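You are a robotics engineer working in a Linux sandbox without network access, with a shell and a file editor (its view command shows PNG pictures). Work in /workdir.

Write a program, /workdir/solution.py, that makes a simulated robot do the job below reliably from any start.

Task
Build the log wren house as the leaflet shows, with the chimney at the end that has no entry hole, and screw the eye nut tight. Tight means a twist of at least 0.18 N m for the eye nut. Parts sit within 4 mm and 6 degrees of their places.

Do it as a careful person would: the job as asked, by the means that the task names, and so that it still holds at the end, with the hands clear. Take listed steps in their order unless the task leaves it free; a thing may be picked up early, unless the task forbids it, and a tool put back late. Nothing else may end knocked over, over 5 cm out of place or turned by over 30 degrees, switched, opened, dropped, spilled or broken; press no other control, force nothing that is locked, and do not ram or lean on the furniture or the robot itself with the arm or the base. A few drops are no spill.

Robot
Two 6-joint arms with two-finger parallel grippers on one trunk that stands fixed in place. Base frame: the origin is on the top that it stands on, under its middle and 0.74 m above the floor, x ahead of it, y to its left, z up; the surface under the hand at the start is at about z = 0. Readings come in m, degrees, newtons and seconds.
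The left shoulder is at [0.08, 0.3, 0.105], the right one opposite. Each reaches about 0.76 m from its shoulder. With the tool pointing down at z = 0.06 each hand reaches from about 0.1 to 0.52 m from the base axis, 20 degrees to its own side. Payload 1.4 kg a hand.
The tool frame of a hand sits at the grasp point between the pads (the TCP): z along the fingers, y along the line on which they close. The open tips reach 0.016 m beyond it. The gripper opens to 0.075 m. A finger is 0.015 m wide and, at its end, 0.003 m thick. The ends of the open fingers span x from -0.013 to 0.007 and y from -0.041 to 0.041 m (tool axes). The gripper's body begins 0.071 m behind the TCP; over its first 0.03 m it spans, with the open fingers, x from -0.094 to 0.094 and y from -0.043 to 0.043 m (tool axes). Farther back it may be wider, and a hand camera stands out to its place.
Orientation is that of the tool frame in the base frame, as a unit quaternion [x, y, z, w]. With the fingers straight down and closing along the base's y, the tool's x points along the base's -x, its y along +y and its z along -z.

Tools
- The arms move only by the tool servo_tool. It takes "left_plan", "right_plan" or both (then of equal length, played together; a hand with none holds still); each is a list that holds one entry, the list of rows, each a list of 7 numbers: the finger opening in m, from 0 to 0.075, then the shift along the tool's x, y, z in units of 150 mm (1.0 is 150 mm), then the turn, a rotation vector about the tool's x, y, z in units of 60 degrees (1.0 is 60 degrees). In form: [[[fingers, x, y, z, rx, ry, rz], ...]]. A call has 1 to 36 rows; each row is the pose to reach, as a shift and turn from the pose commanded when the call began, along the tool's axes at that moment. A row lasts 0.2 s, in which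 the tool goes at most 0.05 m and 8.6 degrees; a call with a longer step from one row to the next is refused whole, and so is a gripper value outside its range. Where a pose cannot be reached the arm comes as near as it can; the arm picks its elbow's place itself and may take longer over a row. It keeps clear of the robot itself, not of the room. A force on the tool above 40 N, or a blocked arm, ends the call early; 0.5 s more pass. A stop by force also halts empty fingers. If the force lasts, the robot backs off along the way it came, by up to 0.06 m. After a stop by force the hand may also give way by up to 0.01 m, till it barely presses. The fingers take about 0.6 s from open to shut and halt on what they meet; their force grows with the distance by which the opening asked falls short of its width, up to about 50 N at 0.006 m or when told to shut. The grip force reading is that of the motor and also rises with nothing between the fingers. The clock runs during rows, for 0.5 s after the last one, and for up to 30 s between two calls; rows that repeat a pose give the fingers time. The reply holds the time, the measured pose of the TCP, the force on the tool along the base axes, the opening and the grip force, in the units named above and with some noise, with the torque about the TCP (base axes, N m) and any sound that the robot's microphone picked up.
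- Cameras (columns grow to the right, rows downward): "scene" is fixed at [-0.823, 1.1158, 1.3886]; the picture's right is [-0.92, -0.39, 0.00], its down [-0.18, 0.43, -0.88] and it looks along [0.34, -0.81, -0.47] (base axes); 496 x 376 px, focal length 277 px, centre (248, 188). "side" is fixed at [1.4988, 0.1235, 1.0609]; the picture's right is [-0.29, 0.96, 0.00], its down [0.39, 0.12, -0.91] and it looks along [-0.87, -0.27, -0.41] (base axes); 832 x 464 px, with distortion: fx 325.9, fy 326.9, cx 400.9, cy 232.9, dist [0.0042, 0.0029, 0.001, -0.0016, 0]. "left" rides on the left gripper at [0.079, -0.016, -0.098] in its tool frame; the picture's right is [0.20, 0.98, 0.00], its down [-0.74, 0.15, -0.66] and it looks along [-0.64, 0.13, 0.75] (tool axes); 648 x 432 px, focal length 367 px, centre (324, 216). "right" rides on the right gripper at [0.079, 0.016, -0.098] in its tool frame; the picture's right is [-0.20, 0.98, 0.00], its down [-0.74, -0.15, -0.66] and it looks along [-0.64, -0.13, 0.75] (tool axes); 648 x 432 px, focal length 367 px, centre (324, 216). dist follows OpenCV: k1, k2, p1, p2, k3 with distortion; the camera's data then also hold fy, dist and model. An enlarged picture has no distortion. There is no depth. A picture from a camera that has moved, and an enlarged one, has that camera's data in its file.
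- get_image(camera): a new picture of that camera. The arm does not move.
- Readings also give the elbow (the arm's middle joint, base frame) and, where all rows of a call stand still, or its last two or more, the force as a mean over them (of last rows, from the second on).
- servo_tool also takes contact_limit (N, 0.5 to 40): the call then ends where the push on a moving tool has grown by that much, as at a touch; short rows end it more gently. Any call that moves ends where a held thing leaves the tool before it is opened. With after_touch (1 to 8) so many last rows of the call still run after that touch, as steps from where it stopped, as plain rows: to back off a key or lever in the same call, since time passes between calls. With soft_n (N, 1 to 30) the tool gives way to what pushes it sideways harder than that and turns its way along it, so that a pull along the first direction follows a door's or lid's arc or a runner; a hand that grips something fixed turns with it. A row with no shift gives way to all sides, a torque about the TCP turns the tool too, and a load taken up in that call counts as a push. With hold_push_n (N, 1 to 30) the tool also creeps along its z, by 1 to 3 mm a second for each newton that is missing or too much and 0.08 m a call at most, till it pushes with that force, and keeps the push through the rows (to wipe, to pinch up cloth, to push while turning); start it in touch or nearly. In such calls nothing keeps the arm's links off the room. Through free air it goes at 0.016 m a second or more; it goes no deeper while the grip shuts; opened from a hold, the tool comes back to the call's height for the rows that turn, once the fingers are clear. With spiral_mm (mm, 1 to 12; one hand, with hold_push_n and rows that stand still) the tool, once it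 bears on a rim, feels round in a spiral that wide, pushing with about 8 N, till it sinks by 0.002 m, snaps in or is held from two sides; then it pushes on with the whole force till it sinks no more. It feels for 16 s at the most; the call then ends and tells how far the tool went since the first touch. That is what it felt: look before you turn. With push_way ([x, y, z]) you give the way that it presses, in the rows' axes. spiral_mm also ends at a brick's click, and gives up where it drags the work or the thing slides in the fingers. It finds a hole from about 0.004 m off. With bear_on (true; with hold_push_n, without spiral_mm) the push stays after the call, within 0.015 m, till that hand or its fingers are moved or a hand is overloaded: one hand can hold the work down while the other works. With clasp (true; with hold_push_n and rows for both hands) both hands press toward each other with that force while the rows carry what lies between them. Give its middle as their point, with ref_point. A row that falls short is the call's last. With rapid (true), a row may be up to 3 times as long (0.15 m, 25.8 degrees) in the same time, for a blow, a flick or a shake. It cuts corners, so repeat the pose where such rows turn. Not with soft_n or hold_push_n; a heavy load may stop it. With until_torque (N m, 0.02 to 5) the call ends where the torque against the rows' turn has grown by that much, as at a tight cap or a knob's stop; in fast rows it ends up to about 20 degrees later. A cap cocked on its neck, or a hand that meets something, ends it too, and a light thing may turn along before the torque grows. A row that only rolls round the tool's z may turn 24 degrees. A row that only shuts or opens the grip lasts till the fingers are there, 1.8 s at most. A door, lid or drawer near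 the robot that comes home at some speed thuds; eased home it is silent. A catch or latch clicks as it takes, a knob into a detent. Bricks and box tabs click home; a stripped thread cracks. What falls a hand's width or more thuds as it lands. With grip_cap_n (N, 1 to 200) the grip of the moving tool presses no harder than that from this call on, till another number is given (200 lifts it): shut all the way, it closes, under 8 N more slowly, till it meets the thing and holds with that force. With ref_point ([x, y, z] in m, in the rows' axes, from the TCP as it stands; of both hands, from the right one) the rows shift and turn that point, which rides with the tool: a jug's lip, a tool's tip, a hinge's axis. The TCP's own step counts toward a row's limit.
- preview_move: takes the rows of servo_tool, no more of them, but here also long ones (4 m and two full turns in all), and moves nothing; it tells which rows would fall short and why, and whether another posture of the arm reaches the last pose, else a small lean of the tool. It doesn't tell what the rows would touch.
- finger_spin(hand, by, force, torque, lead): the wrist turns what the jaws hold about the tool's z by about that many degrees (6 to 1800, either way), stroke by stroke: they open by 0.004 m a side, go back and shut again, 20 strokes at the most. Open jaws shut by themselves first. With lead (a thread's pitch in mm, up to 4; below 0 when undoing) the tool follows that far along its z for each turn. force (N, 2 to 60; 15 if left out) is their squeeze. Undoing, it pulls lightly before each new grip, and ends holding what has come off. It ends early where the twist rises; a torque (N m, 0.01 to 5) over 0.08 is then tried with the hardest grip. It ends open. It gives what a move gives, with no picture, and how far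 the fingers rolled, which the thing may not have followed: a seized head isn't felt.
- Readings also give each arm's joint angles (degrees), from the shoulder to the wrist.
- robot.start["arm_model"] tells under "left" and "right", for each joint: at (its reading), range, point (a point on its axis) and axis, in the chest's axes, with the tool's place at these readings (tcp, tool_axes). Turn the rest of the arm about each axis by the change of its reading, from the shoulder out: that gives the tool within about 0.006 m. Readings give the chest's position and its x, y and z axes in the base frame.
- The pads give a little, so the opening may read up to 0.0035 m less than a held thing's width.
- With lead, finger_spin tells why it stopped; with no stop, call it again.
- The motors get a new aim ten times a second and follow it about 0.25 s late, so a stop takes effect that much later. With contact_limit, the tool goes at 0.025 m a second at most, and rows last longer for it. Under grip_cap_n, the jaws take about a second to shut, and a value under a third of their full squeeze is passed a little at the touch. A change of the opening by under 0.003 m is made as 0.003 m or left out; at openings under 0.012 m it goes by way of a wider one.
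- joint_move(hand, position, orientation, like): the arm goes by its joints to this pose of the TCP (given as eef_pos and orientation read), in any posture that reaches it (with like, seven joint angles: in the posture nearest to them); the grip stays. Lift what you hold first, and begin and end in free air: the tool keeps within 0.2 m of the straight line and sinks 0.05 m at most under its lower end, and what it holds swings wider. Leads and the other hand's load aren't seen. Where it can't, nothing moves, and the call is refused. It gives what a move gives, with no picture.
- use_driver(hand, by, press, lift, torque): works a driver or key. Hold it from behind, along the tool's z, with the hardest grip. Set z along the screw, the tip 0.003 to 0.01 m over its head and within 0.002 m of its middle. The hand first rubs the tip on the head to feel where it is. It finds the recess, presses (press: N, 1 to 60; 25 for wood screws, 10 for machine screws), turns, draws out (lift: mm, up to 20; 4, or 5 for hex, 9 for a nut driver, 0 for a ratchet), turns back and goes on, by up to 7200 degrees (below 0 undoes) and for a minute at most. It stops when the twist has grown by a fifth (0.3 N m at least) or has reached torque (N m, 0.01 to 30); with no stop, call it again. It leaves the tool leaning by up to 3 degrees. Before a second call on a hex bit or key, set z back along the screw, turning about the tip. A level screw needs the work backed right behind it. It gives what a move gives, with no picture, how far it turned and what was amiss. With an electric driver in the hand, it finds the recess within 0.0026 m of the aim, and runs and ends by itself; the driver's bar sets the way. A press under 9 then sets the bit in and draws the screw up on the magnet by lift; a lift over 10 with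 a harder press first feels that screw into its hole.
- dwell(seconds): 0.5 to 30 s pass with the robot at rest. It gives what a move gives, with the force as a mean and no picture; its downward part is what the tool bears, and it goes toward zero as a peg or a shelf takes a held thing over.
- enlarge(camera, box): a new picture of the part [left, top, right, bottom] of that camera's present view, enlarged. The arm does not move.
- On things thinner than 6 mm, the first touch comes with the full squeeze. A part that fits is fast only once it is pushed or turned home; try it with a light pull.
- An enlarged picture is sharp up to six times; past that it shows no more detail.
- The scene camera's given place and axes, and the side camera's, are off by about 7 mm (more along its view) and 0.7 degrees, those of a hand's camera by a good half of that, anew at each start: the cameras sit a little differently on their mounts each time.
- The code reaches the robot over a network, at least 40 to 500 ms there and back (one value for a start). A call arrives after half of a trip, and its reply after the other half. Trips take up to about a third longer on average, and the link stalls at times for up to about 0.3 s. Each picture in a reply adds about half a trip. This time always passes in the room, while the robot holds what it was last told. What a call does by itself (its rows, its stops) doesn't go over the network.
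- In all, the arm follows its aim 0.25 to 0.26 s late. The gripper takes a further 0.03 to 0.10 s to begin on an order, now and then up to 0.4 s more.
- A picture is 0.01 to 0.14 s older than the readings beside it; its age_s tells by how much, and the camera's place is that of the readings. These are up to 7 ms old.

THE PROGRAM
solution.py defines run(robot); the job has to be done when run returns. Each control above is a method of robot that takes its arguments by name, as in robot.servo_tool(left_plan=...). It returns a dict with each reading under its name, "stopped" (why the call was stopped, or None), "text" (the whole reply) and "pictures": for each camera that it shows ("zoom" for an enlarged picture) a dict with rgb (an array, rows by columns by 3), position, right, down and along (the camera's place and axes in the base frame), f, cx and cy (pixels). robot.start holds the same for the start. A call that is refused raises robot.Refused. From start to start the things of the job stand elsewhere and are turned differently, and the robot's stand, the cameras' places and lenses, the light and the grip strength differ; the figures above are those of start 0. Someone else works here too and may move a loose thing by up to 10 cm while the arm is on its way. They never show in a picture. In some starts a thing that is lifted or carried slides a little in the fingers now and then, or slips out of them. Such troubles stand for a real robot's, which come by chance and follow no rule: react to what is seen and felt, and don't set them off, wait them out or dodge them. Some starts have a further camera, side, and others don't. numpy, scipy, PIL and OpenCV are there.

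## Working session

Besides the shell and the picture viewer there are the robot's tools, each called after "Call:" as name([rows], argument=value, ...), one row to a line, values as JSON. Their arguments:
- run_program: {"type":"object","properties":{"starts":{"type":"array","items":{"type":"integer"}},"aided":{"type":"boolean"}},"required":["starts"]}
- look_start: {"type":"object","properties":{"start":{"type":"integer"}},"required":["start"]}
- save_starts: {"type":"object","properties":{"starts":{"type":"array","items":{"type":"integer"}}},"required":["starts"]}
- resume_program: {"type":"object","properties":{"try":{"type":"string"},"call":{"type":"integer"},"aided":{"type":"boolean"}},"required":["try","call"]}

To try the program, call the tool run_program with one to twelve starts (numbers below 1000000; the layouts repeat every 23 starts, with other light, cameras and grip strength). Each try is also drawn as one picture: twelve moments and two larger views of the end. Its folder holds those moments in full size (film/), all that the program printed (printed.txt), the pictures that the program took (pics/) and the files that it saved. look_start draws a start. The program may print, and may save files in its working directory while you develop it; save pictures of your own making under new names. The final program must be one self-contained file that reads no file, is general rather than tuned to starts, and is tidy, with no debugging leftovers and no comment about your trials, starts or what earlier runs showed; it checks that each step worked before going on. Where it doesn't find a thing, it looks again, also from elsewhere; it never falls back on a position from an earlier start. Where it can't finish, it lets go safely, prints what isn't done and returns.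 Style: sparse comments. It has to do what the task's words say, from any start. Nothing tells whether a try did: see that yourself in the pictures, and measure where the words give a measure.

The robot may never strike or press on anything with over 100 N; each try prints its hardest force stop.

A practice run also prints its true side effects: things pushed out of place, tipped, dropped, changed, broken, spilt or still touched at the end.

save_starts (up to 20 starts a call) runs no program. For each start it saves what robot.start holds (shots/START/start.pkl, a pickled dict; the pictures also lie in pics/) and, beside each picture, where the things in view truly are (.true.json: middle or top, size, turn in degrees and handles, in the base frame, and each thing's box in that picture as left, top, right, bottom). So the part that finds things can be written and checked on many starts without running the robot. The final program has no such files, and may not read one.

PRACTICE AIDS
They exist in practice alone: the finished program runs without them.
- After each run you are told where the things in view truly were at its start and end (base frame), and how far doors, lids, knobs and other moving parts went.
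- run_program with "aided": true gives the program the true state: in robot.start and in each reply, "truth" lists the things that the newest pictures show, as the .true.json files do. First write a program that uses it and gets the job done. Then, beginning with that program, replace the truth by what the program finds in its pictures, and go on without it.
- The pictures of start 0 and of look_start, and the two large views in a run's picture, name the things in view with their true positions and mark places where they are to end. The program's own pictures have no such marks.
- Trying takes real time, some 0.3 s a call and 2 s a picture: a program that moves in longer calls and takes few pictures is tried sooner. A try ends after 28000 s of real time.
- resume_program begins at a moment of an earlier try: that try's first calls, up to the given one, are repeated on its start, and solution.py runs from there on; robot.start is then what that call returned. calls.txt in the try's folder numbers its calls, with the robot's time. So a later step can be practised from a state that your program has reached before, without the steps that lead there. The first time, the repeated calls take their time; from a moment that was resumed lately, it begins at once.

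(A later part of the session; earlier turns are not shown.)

```bash
cd /workdir; cat src/c_vision.py
```

```text
# ---------------------------------------------------------------- poses as unknowns

class Var:
    """Unknown numbers with a Gaussian prior."""

    def __init__(self, sigma, mean=None):
        self.info = np.diag(np.array(sigma, float) ** -2)
        self.mean = np.zeros(len(sigma)) if mean is None else np.array(mean, float)
        self.x, self.covariance = self.mean.copy(), np.linalg.inv(self.info)

    def commit(self):
        self.mean, self.info = self.x.copy(), np.linalg.inv(self.covariance)


def nudge(x):
    return frame(rot(x[3:]), x[:3])


class ArmModel:
    """How the true hand and its camera differ from the readings: joint zeros, sag, foot and mount."""
    UNITS = np.r_[[DEG] * 12, [MM] * 3, [DEG] * 3, [MM] * 3, [DEG] * 3]
    USUAL = np.r_[0, 0.5, 0, 1, 0, 0, 0, 0.9, 0.7, 2.9, 3.7, 0, 7, 0, -1, 0, -1, 0, np.zeros(6)]
    SPREAD = np.r_[0.8, 0.7, 0.5, 2, 1.7, 3.5, 0.01, 0.4, 0.4, 0.8, 0.8, 0.01, 12, 8, 2, 0.3, 0.5, 0.01,
                   4, 4, 4, 0.3, 0.3, 0.3]

    def __init__(self, side):
        self.side, self.foot = side, shift(0.06, 0.3 * side, 0)
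        right, along = unit([0.2030 * side, 0.9792, 0]), unit([-0.6430, 0.1333 * side, 0.7542])
        self.camera = frame(np.c_[right, np.cross(along, right), along], (0.0786, -0.0163 * side, -0.098))
        self.var = Var(self.SPREAD * self.UNITS, self.USUAL * self.UNITS)
        # With the fingers down, the grasp point is read to within a few millimetres.
        for x, y in ((0.25, 0.1), (0.42, 0.1), (0.25, 0.4), (0.42, 0.4)):
            T = frame(DOWN, (x, y * side, 0.06))
            J = Stance(self, inverse(side, T), 0).state()[1][self.var]
            J = (J[:3] + np.cross(J[3:].T, T[:3, 3]).T) / (np.array([[4], [7], [2.5]]) * MM)
            self.var.info += J.T @ J

    def bend(self, q):
        """Each joint's lever under the hand's weight, and its error."""
        T, points, axes = forward(self.side, q)
        lever = -cross(axes, put(T, (-0.03, 0, -0.09))[..., None, :] - points)[..., 2]
        return lever, np.array([0, 0, 0, 0.1, 0.09, 0]) * DEG * np.tanh(lever / 0.013)

    def stand(self):
        return self.foot @ nudge(self.var.x[12:18]) @ inv(self.foot)

    def error(self, q):
        lever, play = self.bend(q)
        return self.var.x[:6] + self.var.x[6:12] * lever + play

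    def chain(self, q, error=None):
        B = self.stand()
        T, points, axes = forward(self.side, q + (self.error(q) if error is None else error))
        return B @ T, put(B, points), axes @ B[:3, :3].T

    def joints(self, T):
        """Readings at which the true tool stands at T."""
        q = inverse(self.side, inv(self.stand()) @ T)
        return q - self.error(q - self.var.x[:6])

    def eye(self):
        return self.camera @ nudge(self.var.x[18:])


class Stance:
    """One arm at rest at given readings."""

    def __init__(self, model, q, opening, slack=0.1):
        self.model, self.q, self.opening = model, q, opening
        self.slack = Var(np.array([1, 0.7, 0.7, 1, 1, 1]) * slack * DEG)
        self.lever, self.play = model.bend(q)

    def chain(self):
        x = self.model.var.x
        return self.model.chain(self.q, x[:6] + x[6:12] * self.lever + self.play + self.slack.x)

    def state(self):
        T, points, axes = self.chain()
        J = np.r_[cross(points, axes).T, axes.T]
        return T, {self.model.var: np.c_[J, J * self.lever, twists(self.model.foot), np.zeros((6, 6))], self.slack: J}

    def camera(self):
        T, links = self.state()
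        T = T @ self.model.eye()
        links[self.model.var][:, 18:] = twists(T)
        return T, links


class Body:
    """A part; its pose is given in the base frame, or in the tool frame of the arm that holds it."""

    def __init__(self, kind, pose, holder=None):
        self.kind, self.shape, self.holder = kind, SHAPES[kind], holder
        self.askew, self.aim = False, None
        self.set(pose)

    def set(self, pose, shift_mm=0.01, turn_deg=0.01):
        self.origin = pose.copy()
        self.var = Var(np.r_[np.ones(3) * shift_mm * MM, np.ones(3) * turn_deg * DEG])

    def loosen(self, shift_mm, turn_deg):
        self.set(self.pose, shift_mm, turn_deg)

    def slide(self, shift_mm, tilt_deg=0.3):
        """Lets it shift and turn on the table, however it lies."""
        self.loosen([shift_mm, shift_mm, 0.3], [tilt_deg, tilt_deg, shift_mm * MM / self.shape.radius / DEG])
        R = block_diag(self.origin[:3, :3], self.origin[:3, :3])
        self.var.info = R.T @ self.var.info @ R

    def pinch(self, shift_mm, turn_deg):
        """Lets it slide and turn between the pads of a hand."""
        self.loosen([shift_mm, 0.8, shift_mm], [0.6, turn_deg, 1.0])
        R = block_diag(self.origin[:3, :3], self.origin[:3, :3])
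        self.var.info = R.T @ self.var.info @ R

    @property
    def pose(self):
        return self.origin @ nudge(self.var.x)

    def state(self, stances):
        T, links = (np.eye(4), {}) if self.holder is None else stances[self.holder].state()
        T = T @ self.pose
        return T, {**links, self.var: twists(T)}


class Finger(Body):
    def __init__(self, holder, sign):
        super().__init__("finger1" if sign > 0 else "finger2", np.eye(4), holder)
        self.sign = sign

    def state(self, stances):
        T, links = stances[self.holder].state()
        return T @ shift(0, self.sign * stances[self.holder].opening / 2, 0), links


# ---------------------------------------------------------------- fitting edges

class View:
    """A hand camera's picture, with the stances of both arms."""

    def __init__(self, picture, side, stances):
        picture = picture or dict(rgb=None, f=366.9, cx=324, cy=216)
        self.rgb, self.side, self.stances = picture["rgb"], side, stances
        self.f, self.centre = picture["f"], np.array([picture["cx"], picture["cy"]]) - 0.5
        self.size = np.array((648, 432) if self.rgb is None else self.rgb.shape[1::-1])

    def camera(self):
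        return self.stances[self.side].camera()

    def project(self, C, points):
        local = (points - C[:3, 3]) @ C[:3, :3]
        depth = np.where(local[..., 2:] > 0.01, local[..., 2:], np.nan)
        return np.nan_to_num(local[..., :2] / depth * self.f + self.centre, nan=-1e4), local

    def within(self, uv, margin=2):
        return ((uv > margin) & (uv < self.size - 1 - margin)).all(-1)

    def sample(self, uv):
        return cv2.remap(self.rgb, uv.astype(np.float32), None, cv2.INTER_LINEAR, borderMode=cv2.BORDER_REPLICATE)


def pierces(planes, points, eye, grow):
    """Which of the sight lines from the points to the eye pass through a convex piece."""
    a = points @ planes[:, :3].T + planes[:, 3] - grow
    b = planes[:, :3] @ eye + planes[:, 3] - grow
    t = a / np.where(np.abs(a - b) < 1e-12, 1e-12, a - b)
    enter = np.where(a > 0, np.where(b > 0, 2.0, t), 0.0).max(1)
    leave = np.where((a <= 0) & (b > 0), t, 1.0).min(1)
    return enter < leave


class Blockers:
    """What may hide an edge in a view: the bodies, both hands and the other arm."""

    def __init__(self, view, bodies):
        self.eye = view.camera()[0][:3, 3]
        solids = [(b.shape, b.state(view.stances)[0], -0.15 * MM) for b in bodies]
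        balls = [(0.06, 0.3 * side, z, 0.05) for side in (1, -1) for z in (0.04, 0.11)]
        for side, stance in view.stances.items():
            T, points, axes = stance.chain()
            solids.append((SHAPES["palm"], T, 0.0))
            if not any(isinstance(b, Finger) for b in bodies):
                solids += [(f.shape, f.state(view.stances)[0], 1.2 * MM) for f in (Finger(side, 1), Finger(side, -1))]
            balls += list(np.column_stack(arm_balls(side, T, points, axes))[-4 if side == view.side else 0:])
        self.centres, self.radii = np.array(balls)[:, :3], np.array(balls)[:, 3]
        solids.append((SHAPES["stand"], np.eye(4), 0.0))
        self.solids = [(shape, inv(T), grow) for shape, T, grow in solids]

    def hide(self, points):
        ray = points - self.eye
        to_ball = self.centres - self.eye
        t = np.clip(ray @ to_ball.T / (ray * ray).sum(1, keepdims=True), 0, 1)
        out = (norm(t[..., None] * ray[:, None] - to_ball) < self.radii + 3 * MM).any(1)
        for shape, Ti, grow in self.solids:
            p, e = put(Ti, points), put(Ti, self.eye)
            near = np.flatnonzero(pierces(shape.bounds, p, e, max(grow, 0)) & ~out)
            for planes in shape.planes:
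                if len(near):
                    hit = pierces(planes, p[near], e, grow)
                    out[near[hit]] = True
                    near = near[~hit]
        return out


class Edges:
    """The visible edge points of one body in one view, and the picture's edges near them."""

    def __init__(self, view, body, blockers, reach, limit=400):
        self.view, self.body = view, body
        shape, T, C = body.shape, body.state(view.stances)[0], view.camera()[0]
        sight = unit(put(inv(T), C[:3, 3]) - shape.points)
        f1, f2 = (sight * shape.n1).sum(1), (sight * shape.n2).sum(1)
        rim = f1 * f2 < 0
        i = np.flatnonzero(rim | (shape.crease & (np.minimum(f1, f2) > 0.12)))
        world = put(T, shape.points[i])
        uv, local = view.project(C, world)
        ok = view.within(uv, 4)
        if ok.any():
            ok[ok] = ~blockers.hide(world[ok])
        i, uv, local = i[ok], uv[ok], local[ok]
        d = shape.along[i] @ (C[:3, :3].T @ T[:3, :3]).T
        tangent = d[:, :2] - local[:, :2] * d[:, 2:] / local[:, 2:]
        pixels = norm(tangent) * shape.length[i] * view.f / local[:, 2]
        share = np.minimum(pixels / max(4.0, pixels.sum() / limit), 1) * (norm(tangent) > 0.15)
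        ok = np.diff(np.floor(np.r_[0, np.cumsum(share)] + 1e-6)) > 0
        self.index, self.uv, self.tangent = i[ok], uv[ok], unit(tangent[ok])
        self.points, self.rim, self.count = shape.points[self.index], rim[self.index], int(ok.sum())
        self.normal = self.tangent[:, ::-1] * (1, -1)
        if self.count:
            self.scale = view.f / np.median(local[ok, 2])
            self.reach = int(np.clip(reach * self.scale, 3, 60))
            self.search()

    def search(self):
        steps = np.arange(-self.reach - 4, self.reach + 5)
        grid = self.uv[:, None] + steps[None, :, None] * self.normal[:, None]
        rgb = np.mean([self.view.sample(grid + k * self.tangent[:, None]) for k in (-2, -1, 0, 1, 2)], axis=0)
        colour = np.log(rgb + 12) @ np.array([[0.3, 2.5, 0], [0.55, -2.5, 1.2], [0.15, 0, -1.2]])
        slope = (colour[:, 2:] - colour[:, :-2]) / 2
        size = norm(slope)
        sharp = norm(slope[:, 3:-3] - 0.35 * (slope[:, 6:] + slope[:, :-6]))
        left, mid, right = size[:, 2:-4], size[:, 3:-3], size[:, 4:-2]
        peak = (mid >= left) & (mid > right) & self.view.within(grid[:, 4:-4], 1)
        strength = np.where(peak, np.minimum(sharp, mid), 0)
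        best = np.argsort(-strength, axis=1)[:, :5]
        place = steps[4:-4] + 0.5 * (left - right) / np.minimum(left - 2 * mid + right, -1e-9)
        self.found = np.take_along_axis(place, best, 1)
        strength = np.take_along_axis(strength, best, 1)
        self.weight = strength ** 2 / (strength ** 2 + 0.03 ** 2)
        self.weight *= np.sqrt(strength / np.maximum(strength[:, :1], 1e-6))

    def linear(self, T, C):
        """Each point's present offset along its normal (pixels) and its gradient by the body's twist."""
        world = put(T, self.points)
        uv, local = self.view.project(C, world)
        g = np.c_[self.normal, -(self.normal * local[:, :2]).sum(1) / local[:, 2]] * self.view.f / local[:, 2:]
        g = g @ C[:3, :3].T
        return ((uv - self.uv) * self.normal).sum(1), np.c_[g, cross(world, g)]

    def match(self, offset, sigma):
        miss = self.found - offset[:, None]
        w = self.weight * np.exp(-0.5 * (miss / sigma) ** 2)
        total = w.sum(1)
        return (w * miss).sum(1) / np.maximum(total, 1e-9), total / (total + 0.15)

    def agreement(self, sigma=1.2):
        offset = self.linear(self.body.state(self.view.stances)[0], self.view.camera()[0])[0]
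        return (self.weight * np.exp(-0.5 * ((self.found - offset[:, None]) / sigma) ** 2)).max(1)


def linearise(edges, columns, size):
    cameras, out = {}, []
    for e in edges:
        if e.view not in cameras:
            cameras[e.view] = e.view.camera()
        C, moves_camera = cameras[e.view]
        T, moves_body = e.body.state(e.view.stances)
        A = np.zeros((6, size))
        for links, sign in ((moves_body, 1), (moves_camera, -1)):
            for var, J in links.items():
                if var in columns:
                    A[:, columns[var]] += sign * J
        out.append((e, *e.linear(T, C), A))
    return out


def fit(views, bodies, free, others=(), reaches=(3.0, 1.2)):
    """Moves the free unknowns until the bodies' edges lie on those of the pictures."""
    ends = np.cumsum([len(v.x) for v in free])
    columns = {v: slice(end - len(v.x), end) for v, end in zip(free, ends)}
    prior, mean = block_diag(*[v.info for v in free]), np.concatenate([v.mean for v in free])
    edges = []
    for reach in reaches:
        edges = []
        for view in views:
            blockers = Blockers(view, [*bodies, *others])
            edges += [e for e in (Edges(view, b, blockers, reach * MM) for b in bodies) if e.count > 3]
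        for part in (0.5, 0.4, 0.3, 0.22, 0.15, 0.1, 0.07, 0.0):
            x = np.concatenate([v.x for v in free])
            H, g = prior.copy(), prior @ (mean - x)
            for e, offset, J, A in linearise(edges, columns, ends[-1]):
                sigma = max(0.8, 0.2 * MM * e.scale, part * e.reach)
                miss, w = e.match(offset, sigma)
                w = w / (2 * max(1.0, 0.5 * sigma)) ** 2
                used = np.flatnonzero(A.any(0))
                A = A[:, used]
                H[np.ix_(used, used)] += A.T @ ((J.T * w) @ J) @ A
                g[used] += A.T @ (J.T @ (w * miss))
            step = np.linalg.solve(H, g)
            for v in free:
                v.x = v.x + step[columns[v]]
    covariance = np.linalg.inv(H)
    for v in free:
        v.covariance = covariance[columns[v], columns[v]]
    return edges



def agreement(edges, body=None):
    """The share of a body's outline, or of all, that the pictures bear out."""
    return np.concatenate([e.agreement() for e in edges if body in (e.body, None)] + [np.zeros(12)]).mean()


def support(edges, body):
    """Like the agreement, but the short edges of a long part count as much as the long ones."""
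    own = [e for e in edges if e.body is body]
    if not own:
        return 0.0
    agreed = np.concatenate([e.agreement() for e in own])
    lengthwise = np.concatenate([np.abs(body.shape.along[e.index] @ body.shape.long) > 0.7 for e in own])
    return math.sqrt(np.prod([agreed[group].sum() / (group.sum() + 5) for group in (lengthwise, ~lengthwise)]))


def slipped(views, body, others, reach):
    """The other pose along the body's length at which its short edges show best."""
    steps, scores = np.linspace(-reach, reach, 81), 0.0
    for view in views:
        e, T = Edges(view, body, Blockers(view, [body, *others]), reach), body.state(view.stances)[0]
        if e.count:
            offset, J = e.linear(T, view.camera()[0])
            miss = e.found - (offset + steps[:, None] * (J[:, :3] @ T[:3, :3] @ body.shape.long))[..., None]
            scores += (e.weight * np.exp(-0.5 * (miss / max(1.5, MM * e.scale)) ** 2)).max(2).sum(1)
    return body.pose @ shift(steps[np.argmax(scores * (np.abs(steps) > 4 * MM))] * body.shape.long)
```

```bash
cd /workdir; cat src/d_detect.py src/e_motion.py
```

```text
# ---------------------------------------------------------------- finding parts by colour and outline

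COLOUR = dict(base="wood", cleats="wood", log="wood", ridge="wood", plain="red", entry="red", roof="green", nut="brass",
              chimney="stone", leaflet="paper")
# Roll and pitch (degrees) with which each kind can lie on the table; the usual one first.
RESTS = dict(log=[(0, 0)], plain=[(0, 0), (90, 0)], entry=[(0, 0), (90, 0)], roof=[(0, 0), (161, 0)],
             ridge=[(0, 0), (90, 0), (180, -4.5)], chimney=[(0, 0), (90, 0)], nut=[(103, 0), (0, 0)], leaflet=[(0, 0)])
TWINS = dict(log=[EX * math.pi / 2], ridge=[EZ * math.pi])


def ramp(x, low, high):
    return np.clip((x - low) / (high - low), 0, 1)


def chroma(rgb):
    """Redness, yellowness and brightness as logarithms."""
    mix = np.array([[1, 0, 0.3], [-1, 1, 0.5], [0, -1, 0.2]], np.float32)
    return np.log(cv2.GaussianBlur(rgb.astype(np.float32), (0, 0), 0.9) + 3) @ mix


def ground(view, pixels, height=0.0):
    """Where the sight lines of pixels meet a level plane."""
    C = view.camera()[0]
    rays = np.insert((pixels - view.centre) / view.f, 2, 1, axis=-1) @ C[:3, :3].T
    return C[:3, 3] + rays * ((C[2, 3] - height) / np.maximum(-rays[..., 2], 0.05))[..., None]


class Table:
    """The table's colour in each camera, and its extent."""

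    def __init__(self, views):
        self.low, self.high = np.array([-0.06, -0.4]), np.array([0.78, 0.4])
        self.colours = {side: self.colour([v for v in views if v.side == side]) for side in (1, -1)}

    def uncovered(self, view, stride=4):
        """The pixels in which the table shows, with whatever lies on it."""
        size = view.size // stride
        points = ground(view, (np.mgrid[:size[0], :size[1]].T.reshape(-1, 2) + 0.5) * stride - 0.5)
        free = ((points[:, :2] > self.low) & (points[:, :2] < self.high)).all(1)
        free[free] = ~Blockers(view, []).hide(points[free])
        free = cv2.resize(free.reshape(size[::-1]).astype(np.float32), tuple(view.size.tolist()))
        return (cv2.erode(free, np.ones((5, 5))) > 0.7) & (view.rgb.max(2) > 14)

    def colour(self, views):
        samples = np.concatenate([chroma(v.rgb)[self.uncovered(v) & (np.abs(v.rgb[..., 0] - 168.0) < 78)][::7]
                                  for v in views])
        hue = samples[:, 0] - 0.55 * samples[:, 1]
        counts, bins = np.histogram(hue[samples[:, 1] > np.percentile(samples[:, 1], 20)], 100, (-0.5, 0.5))
        mode = bins[np.convolve(counts, np.hanning(9), "same").argmax()]
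        return np.median(samples[np.abs(hue - mode) < 0.04], axis=0)

    def find_sides(self, views):
        """Its sides are where the brightness falls most on the way out."""
        ys = np.arange(0.36, 0.56, 0.002)
        for side, bound in ((1, self.high), (-1, self.low)):
            points, falls = np.stack(np.meshgrid(np.arange(0.15, 0.75, 0.01), side * ys, 0.0), -1)[:, :, 0], 0
            for view in views:
                uv = view.project(view.camera()[0], points)[0]
                seen = view.within(uv)
                seen[seen] = ~Blockers(view, []).hide(points[seen])
                bright = np.log(view.sample(uv)[..., 1] + 3.0)
                falls += (np.clip(bright[:-3] - bright[3:], -0.4, 0.4) * (seen[:-3] & seen[3:])).sum(1)
            bound[1] = side * (ys[falls.argmax()] - 2 * MM)

    def sides(self, y):
        """Distance to the nearer side."""
        return np.minimum(y - self.low[1], self.high[1] - y)

    def shows(self, view, colour):
        """From 1 where the colour shows on the table to -1 where another does; 0 where the table is hidden."""
        free = self.uncovered(view)
        return ((2 * likeness(view.rgb, self.colours[view.side], colour, free) - 1) * free).astype(np.float32)


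def likeness(rgb, table, colour, free):
    """How much each pixel has a part's colour, from 0 to 1."""
    red, yellow, bright = np.moveaxis(chroma(rgb) - table, 2, 0)
    hue = red - 0.55 * yellow
    if colour == "wood":
        return ramp(hue, 0.035, 0.105) * ramp(cv2.dilate(hue, np.ones((5, 5))), 0.55, 0.4)
    if colour == "red":
        return ramp(hue, 0.28, 0.42)
    if colour == "green":
        return ramp(red, -0.22, -0.36) * ramp(hue, -0.1, -0.2) * ramp(rgb[..., 0] * 1.0, 235, 215)
    if colour == "brass":
        return cv2.dilate(ramp(yellow - 1.5 * hue, 0.3, 0.55) * ramp(hue, 0.03, -0.03) * ramp(yellow, 0.1, 0.25), np.ones((3, 3)))
    if colour == "paper":
        return ramp(yellow, -0.13, -0.23)
    around = np.where(free, bright, np.median(np.r_[bright[free], 0]))
    around = cv2.medianBlur(((around + 3) * 50).clip(0, 255).astype(np.uint8), 121) / 50 - 3
    return ramp(around - bright - 2.5 * yellow, 0.4, 0.7) * ramp(yellow, 0, -0.08) * ramp(np.abs(hue), 0.16, 0.08)


def resting(kind, roll, pitch):
    """The pose in which a part lies with its middle over the origin."""
    shape, T = SHAPES[kind], turn(EY * pitch * DEG) @ turn(EX * roll * DEG)
    return shift(*-put(T, shape.middle)[:2], -put(T, shape.corners)[:, 2].min()) @ T


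class Clues:
    """Where some views show a colour that no known body accounts for."""

    def __init__(self, views, table, bodies, colour):
        self.views, self.colour, self.maps = views, colour, [table.shows(v, colour) for v in views]
        self.explain(*bodies)

    def explain(self, *bodies):
        """A known body may hide the sought one, and its own colour tells nothing."""
        for (view, field), body in itertools.product(zip(self.views, self.maps), bodies):
            C, covered = view.camera()[0], np.zeros(field.shape, np.uint8)
            for piece in body.shape.pieces:
                uv = view.project(C, put(body.state(view.stances)[0], piece))[0]
                if uv.min() > -5e3:
                    outline = cv2.convexHull(uv.round().astype(np.int32))
                    cv2.fillConvexPoly(covered, outline, 1)
                    cv2.polylines(covered, [outline], True, 1, 4)
            alike = body.kind == "leaflet" or self.colour in (COLOUR[body.kind], "paper", "stone")
            field[covered > 0] = np.maximum(field[covered > 0], 0) * (not alike)

    def weigh(self, shape, poses):
        """Evidence for each pose: the colour on the shape, less that just round it."""
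        points, total = put(poses, shape.probes).astype(np.float32), np.zeros(len(poses))
        for view, field in zip(self.views, self.maps):
            uv = view.project(view.camera()[0].astype(np.float32), points)[0].astype(np.float32)
            on, off = np.split(cv2.remap(field, uv, None, cv2.INTER_LINEAR), 2, axis=1)
            total += on.mean(1) - 0.7 * np.maximum(off, 0).mean(1)
        return total

    def climb(self, shape, poses, freedom, sizes, random, keep=40):
        """Improves the best of the poses by random shifts and turns in the given freedoms; gives them, best first."""
        for size in sizes:
            poses = poses[np.argsort(-self.weigh(shape, poses))[:keep]]
            steps = random.normal(size=(len(poses), 12, 6)) * freedom * size * MM
            steps[:, 0] = 0
            R = Rotation.from_rotvec(steps[..., 3:].reshape(-1, 3) / shape.radius).as_matrix().reshape(-1, 12, 3, 3)
            middle = put(poses, shape.middle)[:, None]
            tries = frame(R, middle + steps[..., :3] - (R @ middle[..., None])[..., 0]) @ poses[:, None]
            best = self.weigh(shape, tries.reshape(-1, 4, 4)).reshape(-1, 12).argmax(1)
            poses, keep = tries[np.arange(len(poses)), best], max(6, int(keep * 0.7))
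        return poses[np.argsort(-self.weigh(shape, poses))]

    def guess(self, kind, rest, random, tried, count=1200):
        """The likeliest pose of a part that lies in the given way, away from the tried ones; None without a trace."""
        shape, lying = SHAPES["board" if kind == "roof" else kind], resting(kind, *rest)
        inner = put(lying, np.split(shape.probes, 2)[0])
        spots = [ground(v, np.argwhere(cv2.erode(field, np.ones((3, 3))) > 0.4)[::3, ::-1], inner[:, 2].mean())
                 for v, field in zip(self.views, self.maps)]
        cells = np.unique((np.concatenate(spots)[:, :2] / (6 * MM)).round(), axis=0) * 6 * MM
        for T in tried if shape.radius < 0.05 else ():
            cells = cells[norm(cells - put(T, shape.middle)[:2]) > 35 * MM]
        if not len(cells):
            return None
        at, anchors = random.choice(cells, count), 0.7 * random.choice(inner, count) * (1, 1, 0)
        poses = flat(*at.T, random.uniform(-1, 1, count) * (0.3 if kind == "leaflet" else math.pi)) @ frame(t=-anchors) @ lying
        sizes = np.array([10, 8, 6, 4, 3, 2, 1.2]) * min(1.0, shape.radius / 0.06)
        poses = self.climb(shape, poses, (1, 1, 0, 0, 0, 1), sizes, random)
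        T = next((T for T in poses if all(gap(T, other)[0] > 12 * MM for other in tried)), poses[0])
        note("log", "  guess", kind, rest, self.weigh(shape, T[None])[0], T[:3, 3] * 1e3)
        return T if self.weigh(shape, T[None])[0] > 0.12 else None
# ---------------------------------------------------------------- moving

OPEN = 0.075
ROOM = 18 * MM
LEVERS = np.array([0.3, 0.3, 0.3, 0.15, 0.15, 0.07])


class Setback(Exception):
    """A step went otherwise than planned."""


class NoWay(Setback):
    """No clear way was found; nothing has moved."""


class Arm:
    def __init__(self, side, reply):
        self.side, self.name, self.model = side, "left" if side > 0 else "right", ArmModel(side)
        self.held, self.grasp, self.slipped, self.width, self.barred = None, None, False, OPEN, []
        self.slack, self.way, self.droop = np.zeros((3, 6))
        self.dead = np.array([0, 0.11, 0.07, 0.36, 0.48, 0.44]) * DEG
        self.read(reply)
        self.aim = self.goal = self.at = self.q

    def read(self, reply):
        """Joins the rounded joint and tool readings into finer joint angles."""
        angles, position, quat, self.opening, self.squeeze, self.torque = (
            np.array(reply[f"{self.name}_{key}"])
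            for key in ("joint angles", "eef_pos", "orientation", "grip_width", "grip_force", "ft_torque"))
        q = (np.delete(angles, 2) - (0, 0, 0, 0, 90, 0)) * DEG * (-self.side, 1, 1, 1, self.side, -self.side)
        T, points, axes = forward(self.side, q)
        A = np.r_[np.eye(6) / (0.03 * DEG), cross(axes, T[:3, 3] - points).T / (0.05 * MM), axes.T / (0.035 * DEG)]
        b = np.r_[np.zeros(6), (position - T[:3, 3]) / (0.05 * MM),
                  rotvec(Rotation.from_quat(quat).as_matrix() @ T[:3, :3].T) / (0.035 * DEG)]
        self.q = q + np.linalg.lstsq(A, b, rcond=None)[0]

    def chain(self, q=None):
        q = self.q if q is None else q
        return self.model.chain(q, self.model.error(q) + self.slack)

    def pose(self, q=None):
        return self.chain(q)[0]

    def joints(self, T):
        return self.model.joints(T) - self.slack

    def balls(self, q, opening, load=None):
        """Centres and radii of the balls that cover the load, the hand and the arm."""
        T, points, axes = self.chain(q)
        hand = hand_balls(opening)
        if load is not None:
            hand = np.r_[np.insert(load, 3, 0, axis=1), hand]
        centres, radii = arm_balls(self.side, T, points, axes)
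        return np.concatenate([put(T, hand[:, :3]), centres], -2), np.r_[hand[:, 3], radii + 3 * MM]

    def take(self, body, grasp, pose):
        self.held, self.grasp, self.slipped, body.holder, body.askew = body, grasp, False, self.side, False
        body.set(pose)

    def let_go(self):
        body, self.held, self.slipped = self.held, None, False
        body.set(self.pose() @ body.pose)
        body.holder = None
        return body

    def load(self):
        return None if self.held is None else put(self.held.pose, self.held.shape.balls)

    def aims(self, goals):
        """Commands that lead the joints by their friction."""
        out = []
        for self.goal in goals:
            moved = np.abs(self.goal - self.at) > 0.1 * DEG
            self.way = np.where(moved, np.sign(self.goal - self.at), self.way)
            self.at = np.where(moved, self.goal, self.at)
            out.append(self.goal + self.dead * self.way + self.droop)
        return np.array(out)

    def learn(self, gain=0.3):
        """In free air, what is left of a move tells of the load, and of where the wrist has stuck."""
        wrist = np.arange(6) > 2
        miss = np.clip(self.goal - self.q, -0.6 * DEG, 0.6 * DEG)
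        self.droop = 0.85 * self.droop + gain * miss * np.where(wrist, np.abs(self.way), 1)
        self.at, self.way = np.where(wrist, self.q, self.at), np.where(wrist, 0, self.way)


def apart(centres, radii, others, sizes):
    """Least gap between each set of balls and another set."""
    squares = (centres ** 2).sum(-1)[..., None] + (others ** 2).sum(-1) - 2 * centres @ others.T
    return (np.sqrt(np.maximum(squares, 0)) - sizes).min(-1) - radii


def paced(side, path, step, swing=7 * DEG):
    """Rows along a fine joint path, starting and ending gently."""
    T = forward(side, path)[0]
    cosine = (np.einsum("nij,nij->n", T[1:, :3, :3], T[:-1, :3, :3]) - 1) / 2
    cost = np.maximum(norm(np.diff(T[:, :3, 3], axis=0)) / step, np.arccos(np.clip(cosine, -1, 1)) / swing)
    s = np.r_[0, np.cumsum(cost + 1e-9)]
    for n in itertools.count(1):
        speed = np.minimum(np.minimum(np.arange(n), np.arange(n)[::-1]) * 0.35 + 0.4, 1)
        if speed.sum() >= s[-1]:
            at = np.cumsum(speed) / speed.sum() * s[-1]
            return np.column_stack([np.interp(at, s, column) for column in path.T])


def between(a, b):
    return np.linspace(a, b, int(np.abs((b - a) * (3, 3, 3, 2, 1.5, 1)).max() / (4.5 * DEG)) + 3)


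class Rig:
    """Both arms, and what is known to stand round them."""

    def __init__(self, robot):
        self.robot, self.bodies, self.fixtures = robot, [], [Body("stand", np.eye(4))]
        self.arms = {side: Arm(side, robot.start) for side in (1, -1)}
        self.random, self.lead, self.mover = np.random.default_rng(0), None, None

    def call(self, name, **arguments):
        reply = getattr(self.robot, name)(**arguments)
        note("call", name, arguments, reply)
        if "left_eef_pos" in reply:
            for arm in self.arms.values():
                arm.read(reply)
        return reply

    def standing(self):
        return [b for b in self.bodies if b.holder is None]

    def room(self, arm, Q, opening, load=None, skip=(), alone=False):
        """Least clearance of an arm and its load at each of the joint readings Q."""
        centres, radii = arm.balls(Q, opening, load)
        low, high, wary = centres.min((0, 1)) - 0.1, centres.max((0, 1)) + 0.1, 0 if self.lead is None else 55 * MM

        def nearest(d, bodies, margin):
            for body in bodies:
                pose = body.pose
                middle = put(pose, body.shape.middle)
                if body not in skip and norm(middle - np.clip(middle, low, high)) < body.shape.radius:
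                    d = np.minimum(d, body.shape.distance(put(inv(pose), centres), radii + margin) - radii)
            return d

        d = nearest(centres[..., 2] - radii, [b for b in self.standing() if b.kind != "leaflet"], 2 * ROOM + wary)
        # While a part is astray, it may lie on the table or on any other.
        d = nearest(np.clip(d / 4, d - wary, d), self.fixtures, 2 * ROOM)
        column = np.array([(0.06, 0.3 * arm.side, z) for z in (0.04, 0.1)])
        d[:, :-3] = np.minimum(d[:, :-3], apart(centres[:, :-3], radii[:-3], column, 0.06))
        d = np.minimum(d.min(1), guard_gap(arm.side, *forward(arm.side, Q)[:2]))
        for q in arm.barred:
            d = np.minimum(d, norm((Q - q) * LEVERS) - 12 * MM)
        if not alone:
            other = self.arms[-arm.side]
            others, sizes = other.balls(other.q, other.opening, other.load())
            some = (np.arange(len(sizes)) % 3 == 0) | (sizes > 0.012)
            others, sizes = others[some], sizes[some] + 3 * MM
            near = (apart(centres[:, ::4].reshape(1, -1, 3), 0, others, sizes).reshape(len(d), -1).min(1) < 0.13)
            if near.any():
                d[near] = np.minimum(d[near], apart(centres[near], radii, others, sizes).min(1))
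        return d

    def play(self, arm, goals, width=None, hold=0, **options):
        """Runs rows of joint goals; an early stop is a setback."""
        aims = arm.aims([*goals, *[goals[-1]] * hold])
        arm.width, self.mover = arm.width if width is None else width, arm
        while len(aims):
            steps = inv(forward(arm.side, arm.aim)[0]) @ forward(arm.side, aims[:36])[0]
            turns = Rotation.from_matrix(steps[:, :3, :3]).as_rotvec()
            count = np.argmax(np.r_[norm(turns) > 168 * DEG, True])
            rows = np.c_[np.full(len(steps), arm.width), steps[:, :3, 3] / 0.15, turns / (60 * DEG)][:count]
            reply = self.call("servo_tool", **{arm.name + "_plan": [rows.tolist()]}, **options)
            short = "out of reach" in reply["text"] and np.abs(arm.q - aims[count - 1]).max() > 2 * DEG
            for hand in self.arms.values():
                hand.slipped = hand.held is not None and (hand.opening < 2.5 * MM or "left the tool" in reply["text"])
            slipped = any(hand.slipped for hand in self.arms.values())
            if short:
                arm.barred.append(aims[min(norm((aims[:count] - arm.q) * LEVERS).argmin() + 1, count - 1)])
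            if reply["stopped"] or short or slipped:
                arm.aim = arm.goal = arm.at = arm.q
                arm.way = np.zeros(6)
                raise Setback("a part slipped out" if slipped else reply["stopped"] or "the arm fell short")
            arm.aim, aims = aims[count - 1], aims[count:]

    def grip(self, arm, width, **options):
        self.play(arm, [arm.goal], width, **options)

    def sync(self, arm):
        """Makes the commanded pose known again; the hand must be in free air."""
        T, q = forward(arm.side, arm.aim)[0], arm.aim / DEG
        like = np.insert(q * (-arm.side, 1, 1, 1, arm.side, -arm.side) + (0, 0, 0, 0, 90, 0), 2, 0)
        try:
            self.call("joint_move", hand=arm.name, position=T[:3, 3].tolist(), like=like.tolist(),
                      orientation=Rotation.from_matrix(T[:3, :3]).as_quat().tolist())
        except self.robot.Refused:
            pass

    def track(self, arm, poses, step, start=None):
        """Rows that carry the tool straight from pose to pose."""
        rows, here = [], arm.pose(arm.goal if start is None else start)
        for T in poses:
            path = arm.joints(np.array([blend(here, T, t) for t in np.linspace(0, 1, 9)]))
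            if leeway(arm.side, path).min() < -8 * DEG:
                raise Setback("a straight move is out of reach")
            rows += list(paced(arm.side, path, step))
            here = T
        return rows

    def line(self, arm, *poses, step=20 * MM, **options):
        self.play(arm, self.track(arm, poses, step), **options)

    def withdraw(self, arm, distance):
        """Backs a hand off, upward if it can."""
        back = -arm.pose()[:3, 2]
        for way in (EZ, unit(EZ + back), back):
            T = shift(distance * way) @ arm.pose()
            if leeway(arm.side, arm.joints(T)) > 0 and not arm.slipped:
                with contextlib.suppress(Setback):
                    return self.line(arm, T, step=10 * MM, hold=1)

    def escape(self, arm, q, opening):
        """Short steps from a tight spot toward the open."""
        way, load = [q], arm.load()
        room = self.room(arm, q[None], opening, load)[0]
        while room < 2 * ROOM and len(way) < 7:
            steps = self.random.normal(size=(80, 6)) * (1.5, 2, 3, 4, 4, 6) * DEG
            ends, middles = (self.room(arm, way[-1] + t * steps, opening, load) for t in (1, 0.5))
            ends[(middles < room - MM) | (leeway(arm.side, way[-1] + steps) < DEG)] = -1
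            if ends.max() < room + MM:
                break
            room = ends.max()
            way.append(way[-1] + steps[ends.argmax()])
        return way

    def route(self, arm, goal, opening, wanted):
        """Corners of a short clear way in joint space, or None."""
        start, load, weight = arm.goal, arm.load(), np.array([3, 3, 3, 1.5, 1.5, 0.7])
        ends = np.array([start, goal])
        tips, tight = arm.pose(ends)[:, :3, 3], self.room(arm, ends, opening, load)

        def clear(Q):
            away = norm(arm.pose(Q)[:, None, :3, 3] - tips)
            need = np.minimum((tight - 0.25 * np.abs(tight) - MM + 0.15 * away).min(1), wanted)
            return self.room(arm, Q, opening, load) >= need

        def passes(a, b):
            Q = between(a, b)
            return clear(Q[2::5]).all() and clear(Q).all()

        def straighten(way):
            far = next(k for k in range(len(way) - 1, 0, -1) if k == 1 or passes(way[0], way[k]))
            return [way[0], *(straighten(way[far:]) if far < len(way) - 1 else way[-1:])]

        if passes(start, goal):
            return [start, goal]
        low, high = joint_limits(arm.side)
        trees = [[[q], self.escape(arm, q, opening)] for q in ends]
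        for spread in (3, 6, 10, 15, 22, 30, 40, 55):
            vias = start + self.random.random((90, 1)) * (goal - start)
            vias += self.random.normal(size=vias.shape) * spread * DEG * (0.7, 0.8, 1, 1.2, 1, 1)
            vias = np.clip(vias, np.maximum(low, (-9, -9, 24 * DEG, -9, -9, -9)) + 3 * DEG, high - 3 * DEG)
            vias = vias[clear(vias)]
            for via in vias[np.argsort(norm((vias - start) * weight) + norm((vias - goal) * weight))[:10]]:
                joined = []
                for tree in trees:
                    nearest = tree[1:2] + sorted(tree[:1] + tree[2:], key=lambda way: norm((way[-1] - via) * weight))[:2]
                    way = next((way for way in nearest if passes(way[-1], via)), None)
                    if way is not None:
                        tree.append(way + [via])
                        joined.append(way)
                if len(joined) == 2:
                    return straighten(joined[0] + [via] + joined[1][::-1])
        return None

    def travel(self, arm, goal, width=None):
        """Goes through free air to these joint readings, and there opens the fingers if they have room."""
        corners = self.route(arm, goal, arm.opening, ROOM) or self.route(arm, goal, arm.opening, 0.5 * ROOM)
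        if corners is None:
            raise NoWay("no clear way")
        self.sync(arm)
        arm.slack = np.zeros(6)
        self.play(arm, [q for a, b in zip(corners, corners[1:]) for q in paced(arm.side, between(a, b), 40 * MM)], hold=2)
        arm.learn(0.1)
        if width not in (None, arm.width) and self.room(arm, arm.q[None], width)[0] > 5 * MM:
            self.grip(arm, width)
```

```bash
cd /workdir; cat src/f_look.py src/f_survey.py
```

```text
# ---------------------------------------------------------------- looking

class Eyes(Rig):
    def stances(self, slack=0.1):
        stances = {side: Stance(arm.model, arm.q, arm.opening, slack) for side, arm in self.arms.items()}
        for side, arm in self.arms.items():
            stances[side].slack.x = arm.slack
        return stances

    def shoot(self, arm, stances, points=None):
        """A picture by a hand's camera, enlarged round the points if any are given."""
        if points is not None:
            whole = View(None, arm.side, stances)
            uv = np.clip(whole.project(whole.camera()[0], points)[0], 0, whole.size)
            half = np.clip((np.ptp(uv, axis=0) / whole.size).max() * 0.58 + 0.02, 0.1, 0.5) * whole.size
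            middle = np.clip((uv.max(0) + uv.min(0)) / 2, half, whole.size - half)
            if half[0] < 0.42 * whole.size[0]:
                corners = np.r_[middle - half, middle + half].round().astype(int).tolist()
                return View(self.call("enlarge", camera=arm.name, box=corners)["pictures"]["zoom"], arm.side, stances)
        return View(self.call("get_image", camera=arm.name)["pictures"][arm.name], arm.side, stances)

    def visible(self, arm, q, points, skip):
        stances = self.stances()
        stances[arm.side] = Stance(arm.model, q, OPEN)
        view = View(None, arm.side, stances)
        seen = view.within(view.project(view.camera()[0], points)[0], 8)
        return (seen & ~Blockers(view, [b for b in self.bodies if b not in skip]).hide(points)).mean()

    def face(self, arm, points, reach, rise, skip=(), keep=False, unlike=()):
        """Brings an empty hand's camera to where it sees the points, from the given distances and elevations."""
        middle, count = points.mean(0), 4000
        az, roll = self.random.uniform(0, 2 * math.pi, (2, count))
        el, d = self.random.uniform(*rise, count) * DEG, self.random.uniform(*reach, count)
        R = about(2, az) @ about(1, math.pi / 2 + el) @ about(2, roll)
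        Q = arm.model.joints(frame(R @ about(0, -11 * DEG), middle - d[:, None] * R[..., 2]) @ inv(arm.model.eye()))
        cost = 0.05 * norm((Q - arm.q) * (2, 2, 2, 1, 1, 0.5)) + 0.2 * d / reach[1]
        for view in unlike:
            cost += 0.8 * np.exp(-(norm(unit(middle - view.camera()[0][:3, 3]) - R[..., 2]) / 0.45) ** 2)
        order = np.flatnonzero(leeway(arm.side, Q) > 4 * DEG)
        order = order[np.argsort(cost[order])[:200]]
        order = order[self.room(arm, Q[order], OPEN) > 1.5 * ROOM][:30] if len(order) else order
        choices = [(self.visible(arm, Q[i], points, skip), cost[i], Q[i]) for i in order]
        if keep and norm(put(arm.pose(), arm.model.eye()[:3, 3]) - middle) < 1.15 * reach[1]:
            choices.append((self.visible(arm, arm.q, points, skip), 0.12, None))
        for share, _, q in sorted(choices, key=lambda c: c[1] - c[0])[:4]:
            try:
                if share > 0.25:
                    if q is not None:
                        self.travel(arm, q, OPEN)
                    return True
            except NoWay:
                pass
        return False

    def measure(self, views, loose, marks=(), reaches=(3.0, 1.2), learn=True):
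        """Fits the loose bodies to the views; with landmarks, the arms' own errors as well."""
        shown, stances = [*loose, *marks], views[0].stances
        arms = [self.arms[side] for side in {v.side for v in views}] if marks else []
        free = [b.var for b in shown] + [stances[arm.side].slack for arm in arms] + [arm.model.var for arm in arms if learn]
        edges = fit(views, shown, free, [b for b in self.bodies if b not in shown], reaches)
        scores = {b: agreement(edges, b) for b in shown}
        note("measure", self, views, loose, marks, scores)
        for arm in arms if learn else ():
            arm.slack = stances[arm.side].slack.x
            arm.model.var.commit()
        return scores
# ---------------------------------------------------------------- getting to know the table

OUTLOOKS = np.array([(-23, 11, 79, 75, -36, -101), (-20, -13, 98, 83, -28, -80), (-13, -30, 123, 64, -43, -102),
                     (-61, -29, 117, 53, 18, 112), (-5, 14, 75, 68, 26, 101), (26, 13, 86, 42, -49, -109),
                     (-7, -24, 102, 79, -6, -77), (22, -18, 103, 81, -22, -101)]) * DEG
KIT = ["leaflet"] + ["roof"] * 2 + ["plain"] * 2 + ["ridge"] + ["log"] * 12 + ["chimney", "nut"]


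class Survey(Eyes):
    def __init__(self, robot):
        super().__init__(robot)
        self.built, self.missing, self.ready, self.shaken = [], [], False, False

    def adjust(self, views, bodies, reaches):
        """Fits the bodies and both arms' errors to many views at once."""
        fingers = [Finger(side, sign) for side in self.arms for sign in (1, -1)]
        free = [a.model.var for a in self.arms.values()] + [v.stances[v.side].slack for v in views]
        edges = fit(views, bodies + fingers, free + [b.var for b in bodies],
                    [b for b in self.bodies if b not in bodies], reaches)
        return {b: support(edges, b) for b in bodies}

    def sight_fingers(self, arm, views):
        """Finds how a camera sits on its hand, from several first guesses."""
        var, fingers, tries = arm.model.var, [Finger(arm.side, 1), Finger(arm.side, -1)], []
        for offset in [np.zeros(3), *box(7, 7, 10)]:
            var.x = var.mean + np.r_[np.zeros(18), offset * MM, np.zeros(3)]
            tries.append((agreement(fit(views, fingers, [var], reaches=(4, 2, 0.8))), var.x))
            if tries[-1][0] > 0.72:
                break
        var.x = max(tries, key=lambda t: t[0])[1]
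        note("log", "fingers", np.array([t[0] for t in tries]), var.x[18:21] * 1e3)

    def sight_base(self, view, spread):
        """Finds the base in one view, and turns that view's joints until it shows where it is believed to be."""
        clues, base = Clues([view], self.table, [], "wood"), self.base
        score, seen, T = 0, None, base.pose
        for attempt in range(24):
            if attempt % 3 == 1:
                poses = base.pose @ flat(*self.random.normal(size=(3, 600)) * [[spread], [spread], [0.04]])
                T = clues.climb(SHAPES["plate"], poses, np.array([1, 1, 0, 0.3, 0.3, 0.6]), (6, 5, 4, 3, 2), self.random, 12)[0]
            elif attempt:
                T = seen.pose @ nudge(self.random.normal(size=6) * np.r_[[6 * MM] * 3, [2 * DEG] * 3])
            guess = Body("base", T)
            guess.loosen(6, 2)
            found = agreement(fit([view], [guess], [guess.var], reaches=(10, 6, 3, 1.5)))
            if found > score or seen is None:
                score, seen = found, guess
            if score > 0.78:
                break
        note("log", "sight", attempt, score, (seen.pose[:3, 3] - base.pose[:3, 3]) * 1e3, rotvec(seen.pose) / DEG)
        if score < 0.6:
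            return False
        wanted, slack = base.pose @ inv(seen.pose) @ view.camera()[0], view.stances[view.side].slack
        for _ in range(4):
            C, links = view.camera()
            step = wanted @ inv(C)
            slack.x = slack.x + np.linalg.solve(links[slack], np.r_[step[:3, 3], rotvec(step)])
        return True

    def calibrate(self, views):
        """Learns both arms' errors from their own fingers and from the base."""
        for arm in self.arms.values():
            self.sight_fingers(arm, [v for v in views if v.side == arm.side][:3])
        self.table = Table(views)
        self.base = Body("base", flat(0.32, 0, 0))
        self.base.loosen([40, 40, 0.01], [0.01, 0.01, 1])
        used = []
        for view in views * 2:
            if view not in used and self.sight_base(view, 0.015 if used else 0.035):
                used.append(view)
                self.adjust(used, [self.base], (5, 2))
        return len({v.side for v in used}) == 2

    def seeing(self, views, body, most=6):
        """The views that show the body best."""
        points = put(body.pose, np.split(body.shape.probes, 2)[0])

        def worth(view):
            uv, local = view.project(view.camera()[0], points)
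            seen = view.within(uv, 4) & ~Blockers(view, []).hide(points)
            return seen.mean() / norm(local).mean()
        return [view for w, view in sorted(((worth(v), v) for v in views), key=lambda p: -p[0])[:most] if w > 0.2]

    def settle(self, views, kind, T, twins):
        """Fits a part near T, and the poses that look much like the result; gives the best with its score."""
        def attempt(pose, reaches=(2.5, 1.2)):
            body = Body(kind, pose)
            body.slide(5, 2 if kind == "nut" else 0.3)
            tries.append((support(fit(views, [body], [body.var], self.bodies, reaches), body), body))
            return max(tries, key=lambda t: t[0])

        shape, views, tries = SHAPES[kind], self.seeing(views, Body(kind, T)), []
        score, body = attempt(T, (5, 2.5, 1.2))
        if shape.radius > 0.05 and score < 0.78:
            score, body = attempt(slipped(views, body, self.bodies, 0.55 * shape.radius))
        for step in self.random.normal(size=(10, 3)) * (4 * MM, 4 * MM, 16 * DEG) if shape.radius < 0.05 else ():
            if 0.3 < score < 0.72:
                at = shift(put(T, shape.middle))
                score, body = attempt(at @ flat(*step) @ inv(at) @ T, (5, 2.5, 1.2))
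        for T in [body.pose @ shift(shape.middle) @ turn(twin) @ shift(-shape.middle) for twin in twins]:
            score, body = attempt(T)
        note("log", "   settle", kind, np.array([t[0] for t in tries]))
        return score, body

    def seek(self, views, enough, usual=False):
        """Adds to the known bodies those missing parts that the views show well enough."""
        clues = {}
        for kind in list(self.missing):
            if COLOUR[kind] not in clues:
                clues = {COLOUR[kind]: Clues(views, self.table, self.bodies, COLOUR[kind])}
            traces, tries, rests = clues[COLOUR[kind]], [(0, None)], RESTS[kind][:1 if usual else None]
            twins, tried = [] if usual and kind == "log" else TWINS.get(kind, []), {rest: [] for rest in rests}
            for rest in rests * (3 if SHAPES[kind].radius > 0.05 else 5):
                T = traces.guess(kind, rest, self.random, tried[rest])
                if T is not None:
                    tried[rest].append(T)
                    tries.append(self.settle(views, kind, T, twins))
                if tries[-1][0] > (0.62 if usual else 0.72):
                    break
            score, body = max(tries, key=lambda t: t[0])
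            if score > enough:
                self.bodies.append(body)
                self.missing.remove(kind)
                note("log", "FOUND" if self.ready else "  guess", kind, score, body.pose[:3, 3] * 1e3, rotvec(body.pose) / DEG)
                traces.explain(body)

    def loose(self):
        return [b for b in self.standing() if b.kind in RESTS and b.kind != "leaflet" and b not in self.built]

    def lose(self, body):
        """Counts a part as missing; if it was over the house, that may have been hit."""
        if body in self.bodies:
            note("log", "LOST", body.kind, body.pose[:3, 3] * 1e3)
            self.bodies.remove(body)
            self.missing.append(body.kind)
            self.lead = put(body.pose, body.shape.middle)
            self.shaken |= bool(self.built) and self.lead[2] > 0.03 and norm((self.lead - self.base.pose[:3, 3])[:2]) < 0.2

    def review(self, arm):
        """Takes a picture and refits the loose parts in it; those that have gone count as missing."""
        view = self.shoot(arm, self.stances(0.5))
        shown, slack = [b for b in self.loose() if self.seeing([view], b)], view.stances[arm.side].slack
        known = shown + [self.base, self.cleats]
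        rest = [b for b in self.bodies if b not in known]
        fit([view], known, [slack], rest, (9, 4))
        for body in shown:
            if body.askew:
                body.loosen(2, 2)
            else:
                body.slide(3, 2 if body.kind == "nut" else 0.3)
        edges = fit([view], known, [slack] + [b.var for b in shown], rest, (5, 2.5, 1.2))
        note("measure", self, [view], shown, [], {b: support(edges, b) for b in shown})
        arm.slack = slack.x
        for body in shown:
            if agreement(edges, body) < 0.3 and sum(e.count for e in edges if e.body is body) > 50:
                self.lose(body)
        return view, {b: support(edges, b) for b in shown}

    def glance(self, points, reach=(0.2, 0.3), rise=(50, 85), unlike=()):
        """A new view of the points by a free hand, if one can be had."""
        last = unlike[-1].side if unlike else 0
        for arm in sorted(self.arms.values(), key=lambda a: a.side * (0.1 * last - points[:, 1].mean())):
            if arm.held is None and any(self.face(arm, points, np.add(reach, more), rise, unlike=unlike) for more in (0, 0.1)):
                return [self.review(arm)[0]]
        return []

    def search(self):
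        """Looks over the table, outward from where a part was last seen, until no part is missing."""
        near = self.lead = (self.base.pose[:3, 3] if self.lead is None else self.lead) * (1, 1, 0)
        spots = np.array(list(itertools.product((0.1, 0.25, 0.42, 0.58), (-0.36, -0.2, 0, 0.2, 0.36), [0.0])))
        patch, views = np.insert(np.r_[circle(0.05, 6), circle(0.1, 12)], 2, 0.02, axis=1), []
        for k, spot in enumerate([near] * 4 + list(spots[np.argsort(norm(spots - near))])):
            if not self.missing:
                break
            views += self.glance(spot + patch + EZ * self.height_at(spot), rise=(45, 85), unlike=views[-3:])
            if k and views:
                note("search", self, views[-4:])
                self.seek(views[-4:], 0.66 if k < 3 else 0.56)
        self.lead = None

    def height_at(self, spot):
        """How high the house stands near a spot."""
        return max([0.0] + [b.pose[2, 3] for b in self.built if norm((b.pose[:3, 3] - spot)[:2]) < 0.1])

    def holed(self, views, gable):
        """How many more views show an entry hole in a gable than a plain face."""
        rings, votes = np.concatenate([circle(r)[:-1] for r in (5, 10, 18, 20)]) + (0, DIM["entry_z"]), 0
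        for view in views:
            sight = put(inv(gable.pose), view.camera()[0][:3, 3])
            points = put(gable.pose, prism(rings, 1, np.sign(sight[1]) * (DIM["gable_t"] + 0.5)) * MM)
            uv = view.project(view.camera()[0], points)[0]
            if abs(unit(sight)[1]) > 0.3 and view.within(uv).all() and not Blockers(view, self.bodies).hide(points).any():
                bright = np.log(view.sample(uv[None])[0, :, 0] + 8.0).reshape(2, -1)
                inner, outer = np.abs(bright - np.median(bright[1])).mean(1)
                votes += 1 if inner > outer + 0.02 else -1
        return votes

    def tell_gables(self, views):
        gables = [b for b in self.bodies if b.kind == "plain"]
        for gable in gables * 3:
            evidence = [self.holed(views, b) for b in gables]
            note("log", "holes", evidence)
            if abs(evidence[0] - evidence[1]) > 1:
                break
            views = views + self.glance(put(gable.pose, box(20, 26, (20, 40)) * MM), rise=(25, 50), unlike=views[-2:])
        entry = gables[np.argmax(evidence)]
        entry.kind, entry.shape = "entry", SHAPES["entry"]

    def outlook(self):
        """Views of the whole table, from high enough to clear whatever stands on it."""
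        views = []
        for arm in self.arms.values():
            for q in OUTLOOKS * (arm.side, 1, 1, 1, arm.side, arm.side):
                self.travel(arm, q, OPEN)
                views.append(self.shoot(arm, self.stances()))
        return views

    def chart(self, views):
        """Calibrates the arms and finds the parts in the views of the outlook."""
        if not self.calibrate([views[k + first] for k in (0, 2, 1, 3) for first in (0, len(OUTLOOKS))]):
            raise Setback("the base was not found")
        self.table.find_sides(views)
        self.cleats = Body("cleats", self.base.pose)
        self.cleats.slide(2)
        self.bodies, self.missing = [self.base, self.cleats], list(KIT)
        self.seek(views, 0.5, usual=True)
        scores = self.adjust(views, list(self.bodies), (3, 1.2))
        note("log", "adjusted", np.array(list(scores.values())))
        for body in self.loose():
            if scores[body] < 0.62:
                self.lose(body)
        self.seek(views, 0.62, usual=True)
        for arm in self.arms.values():
            arm.model.var.commit()
        self.cleats.set(self.cleats.pose)

    def survey(self):
        self.bodies, self.fixtures[1:], self.lead = [], [Body("unseen", np.eye(4))], None
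        for arm in self.arms.values():
            arm.model = ArmModel(arm.side)
        views = self.outlook()
        note("views", self, views)
        self.chart(views)
        self.search()
        if self.missing:
            raise Setback("not found: " + ", ".join(self.missing))
        self.fixtures[1:] = [Body("easel", b.pose) for b in self.bodies if b.kind == "leaflet"]
        self.tell_gables(views)
        self.ready = True
```

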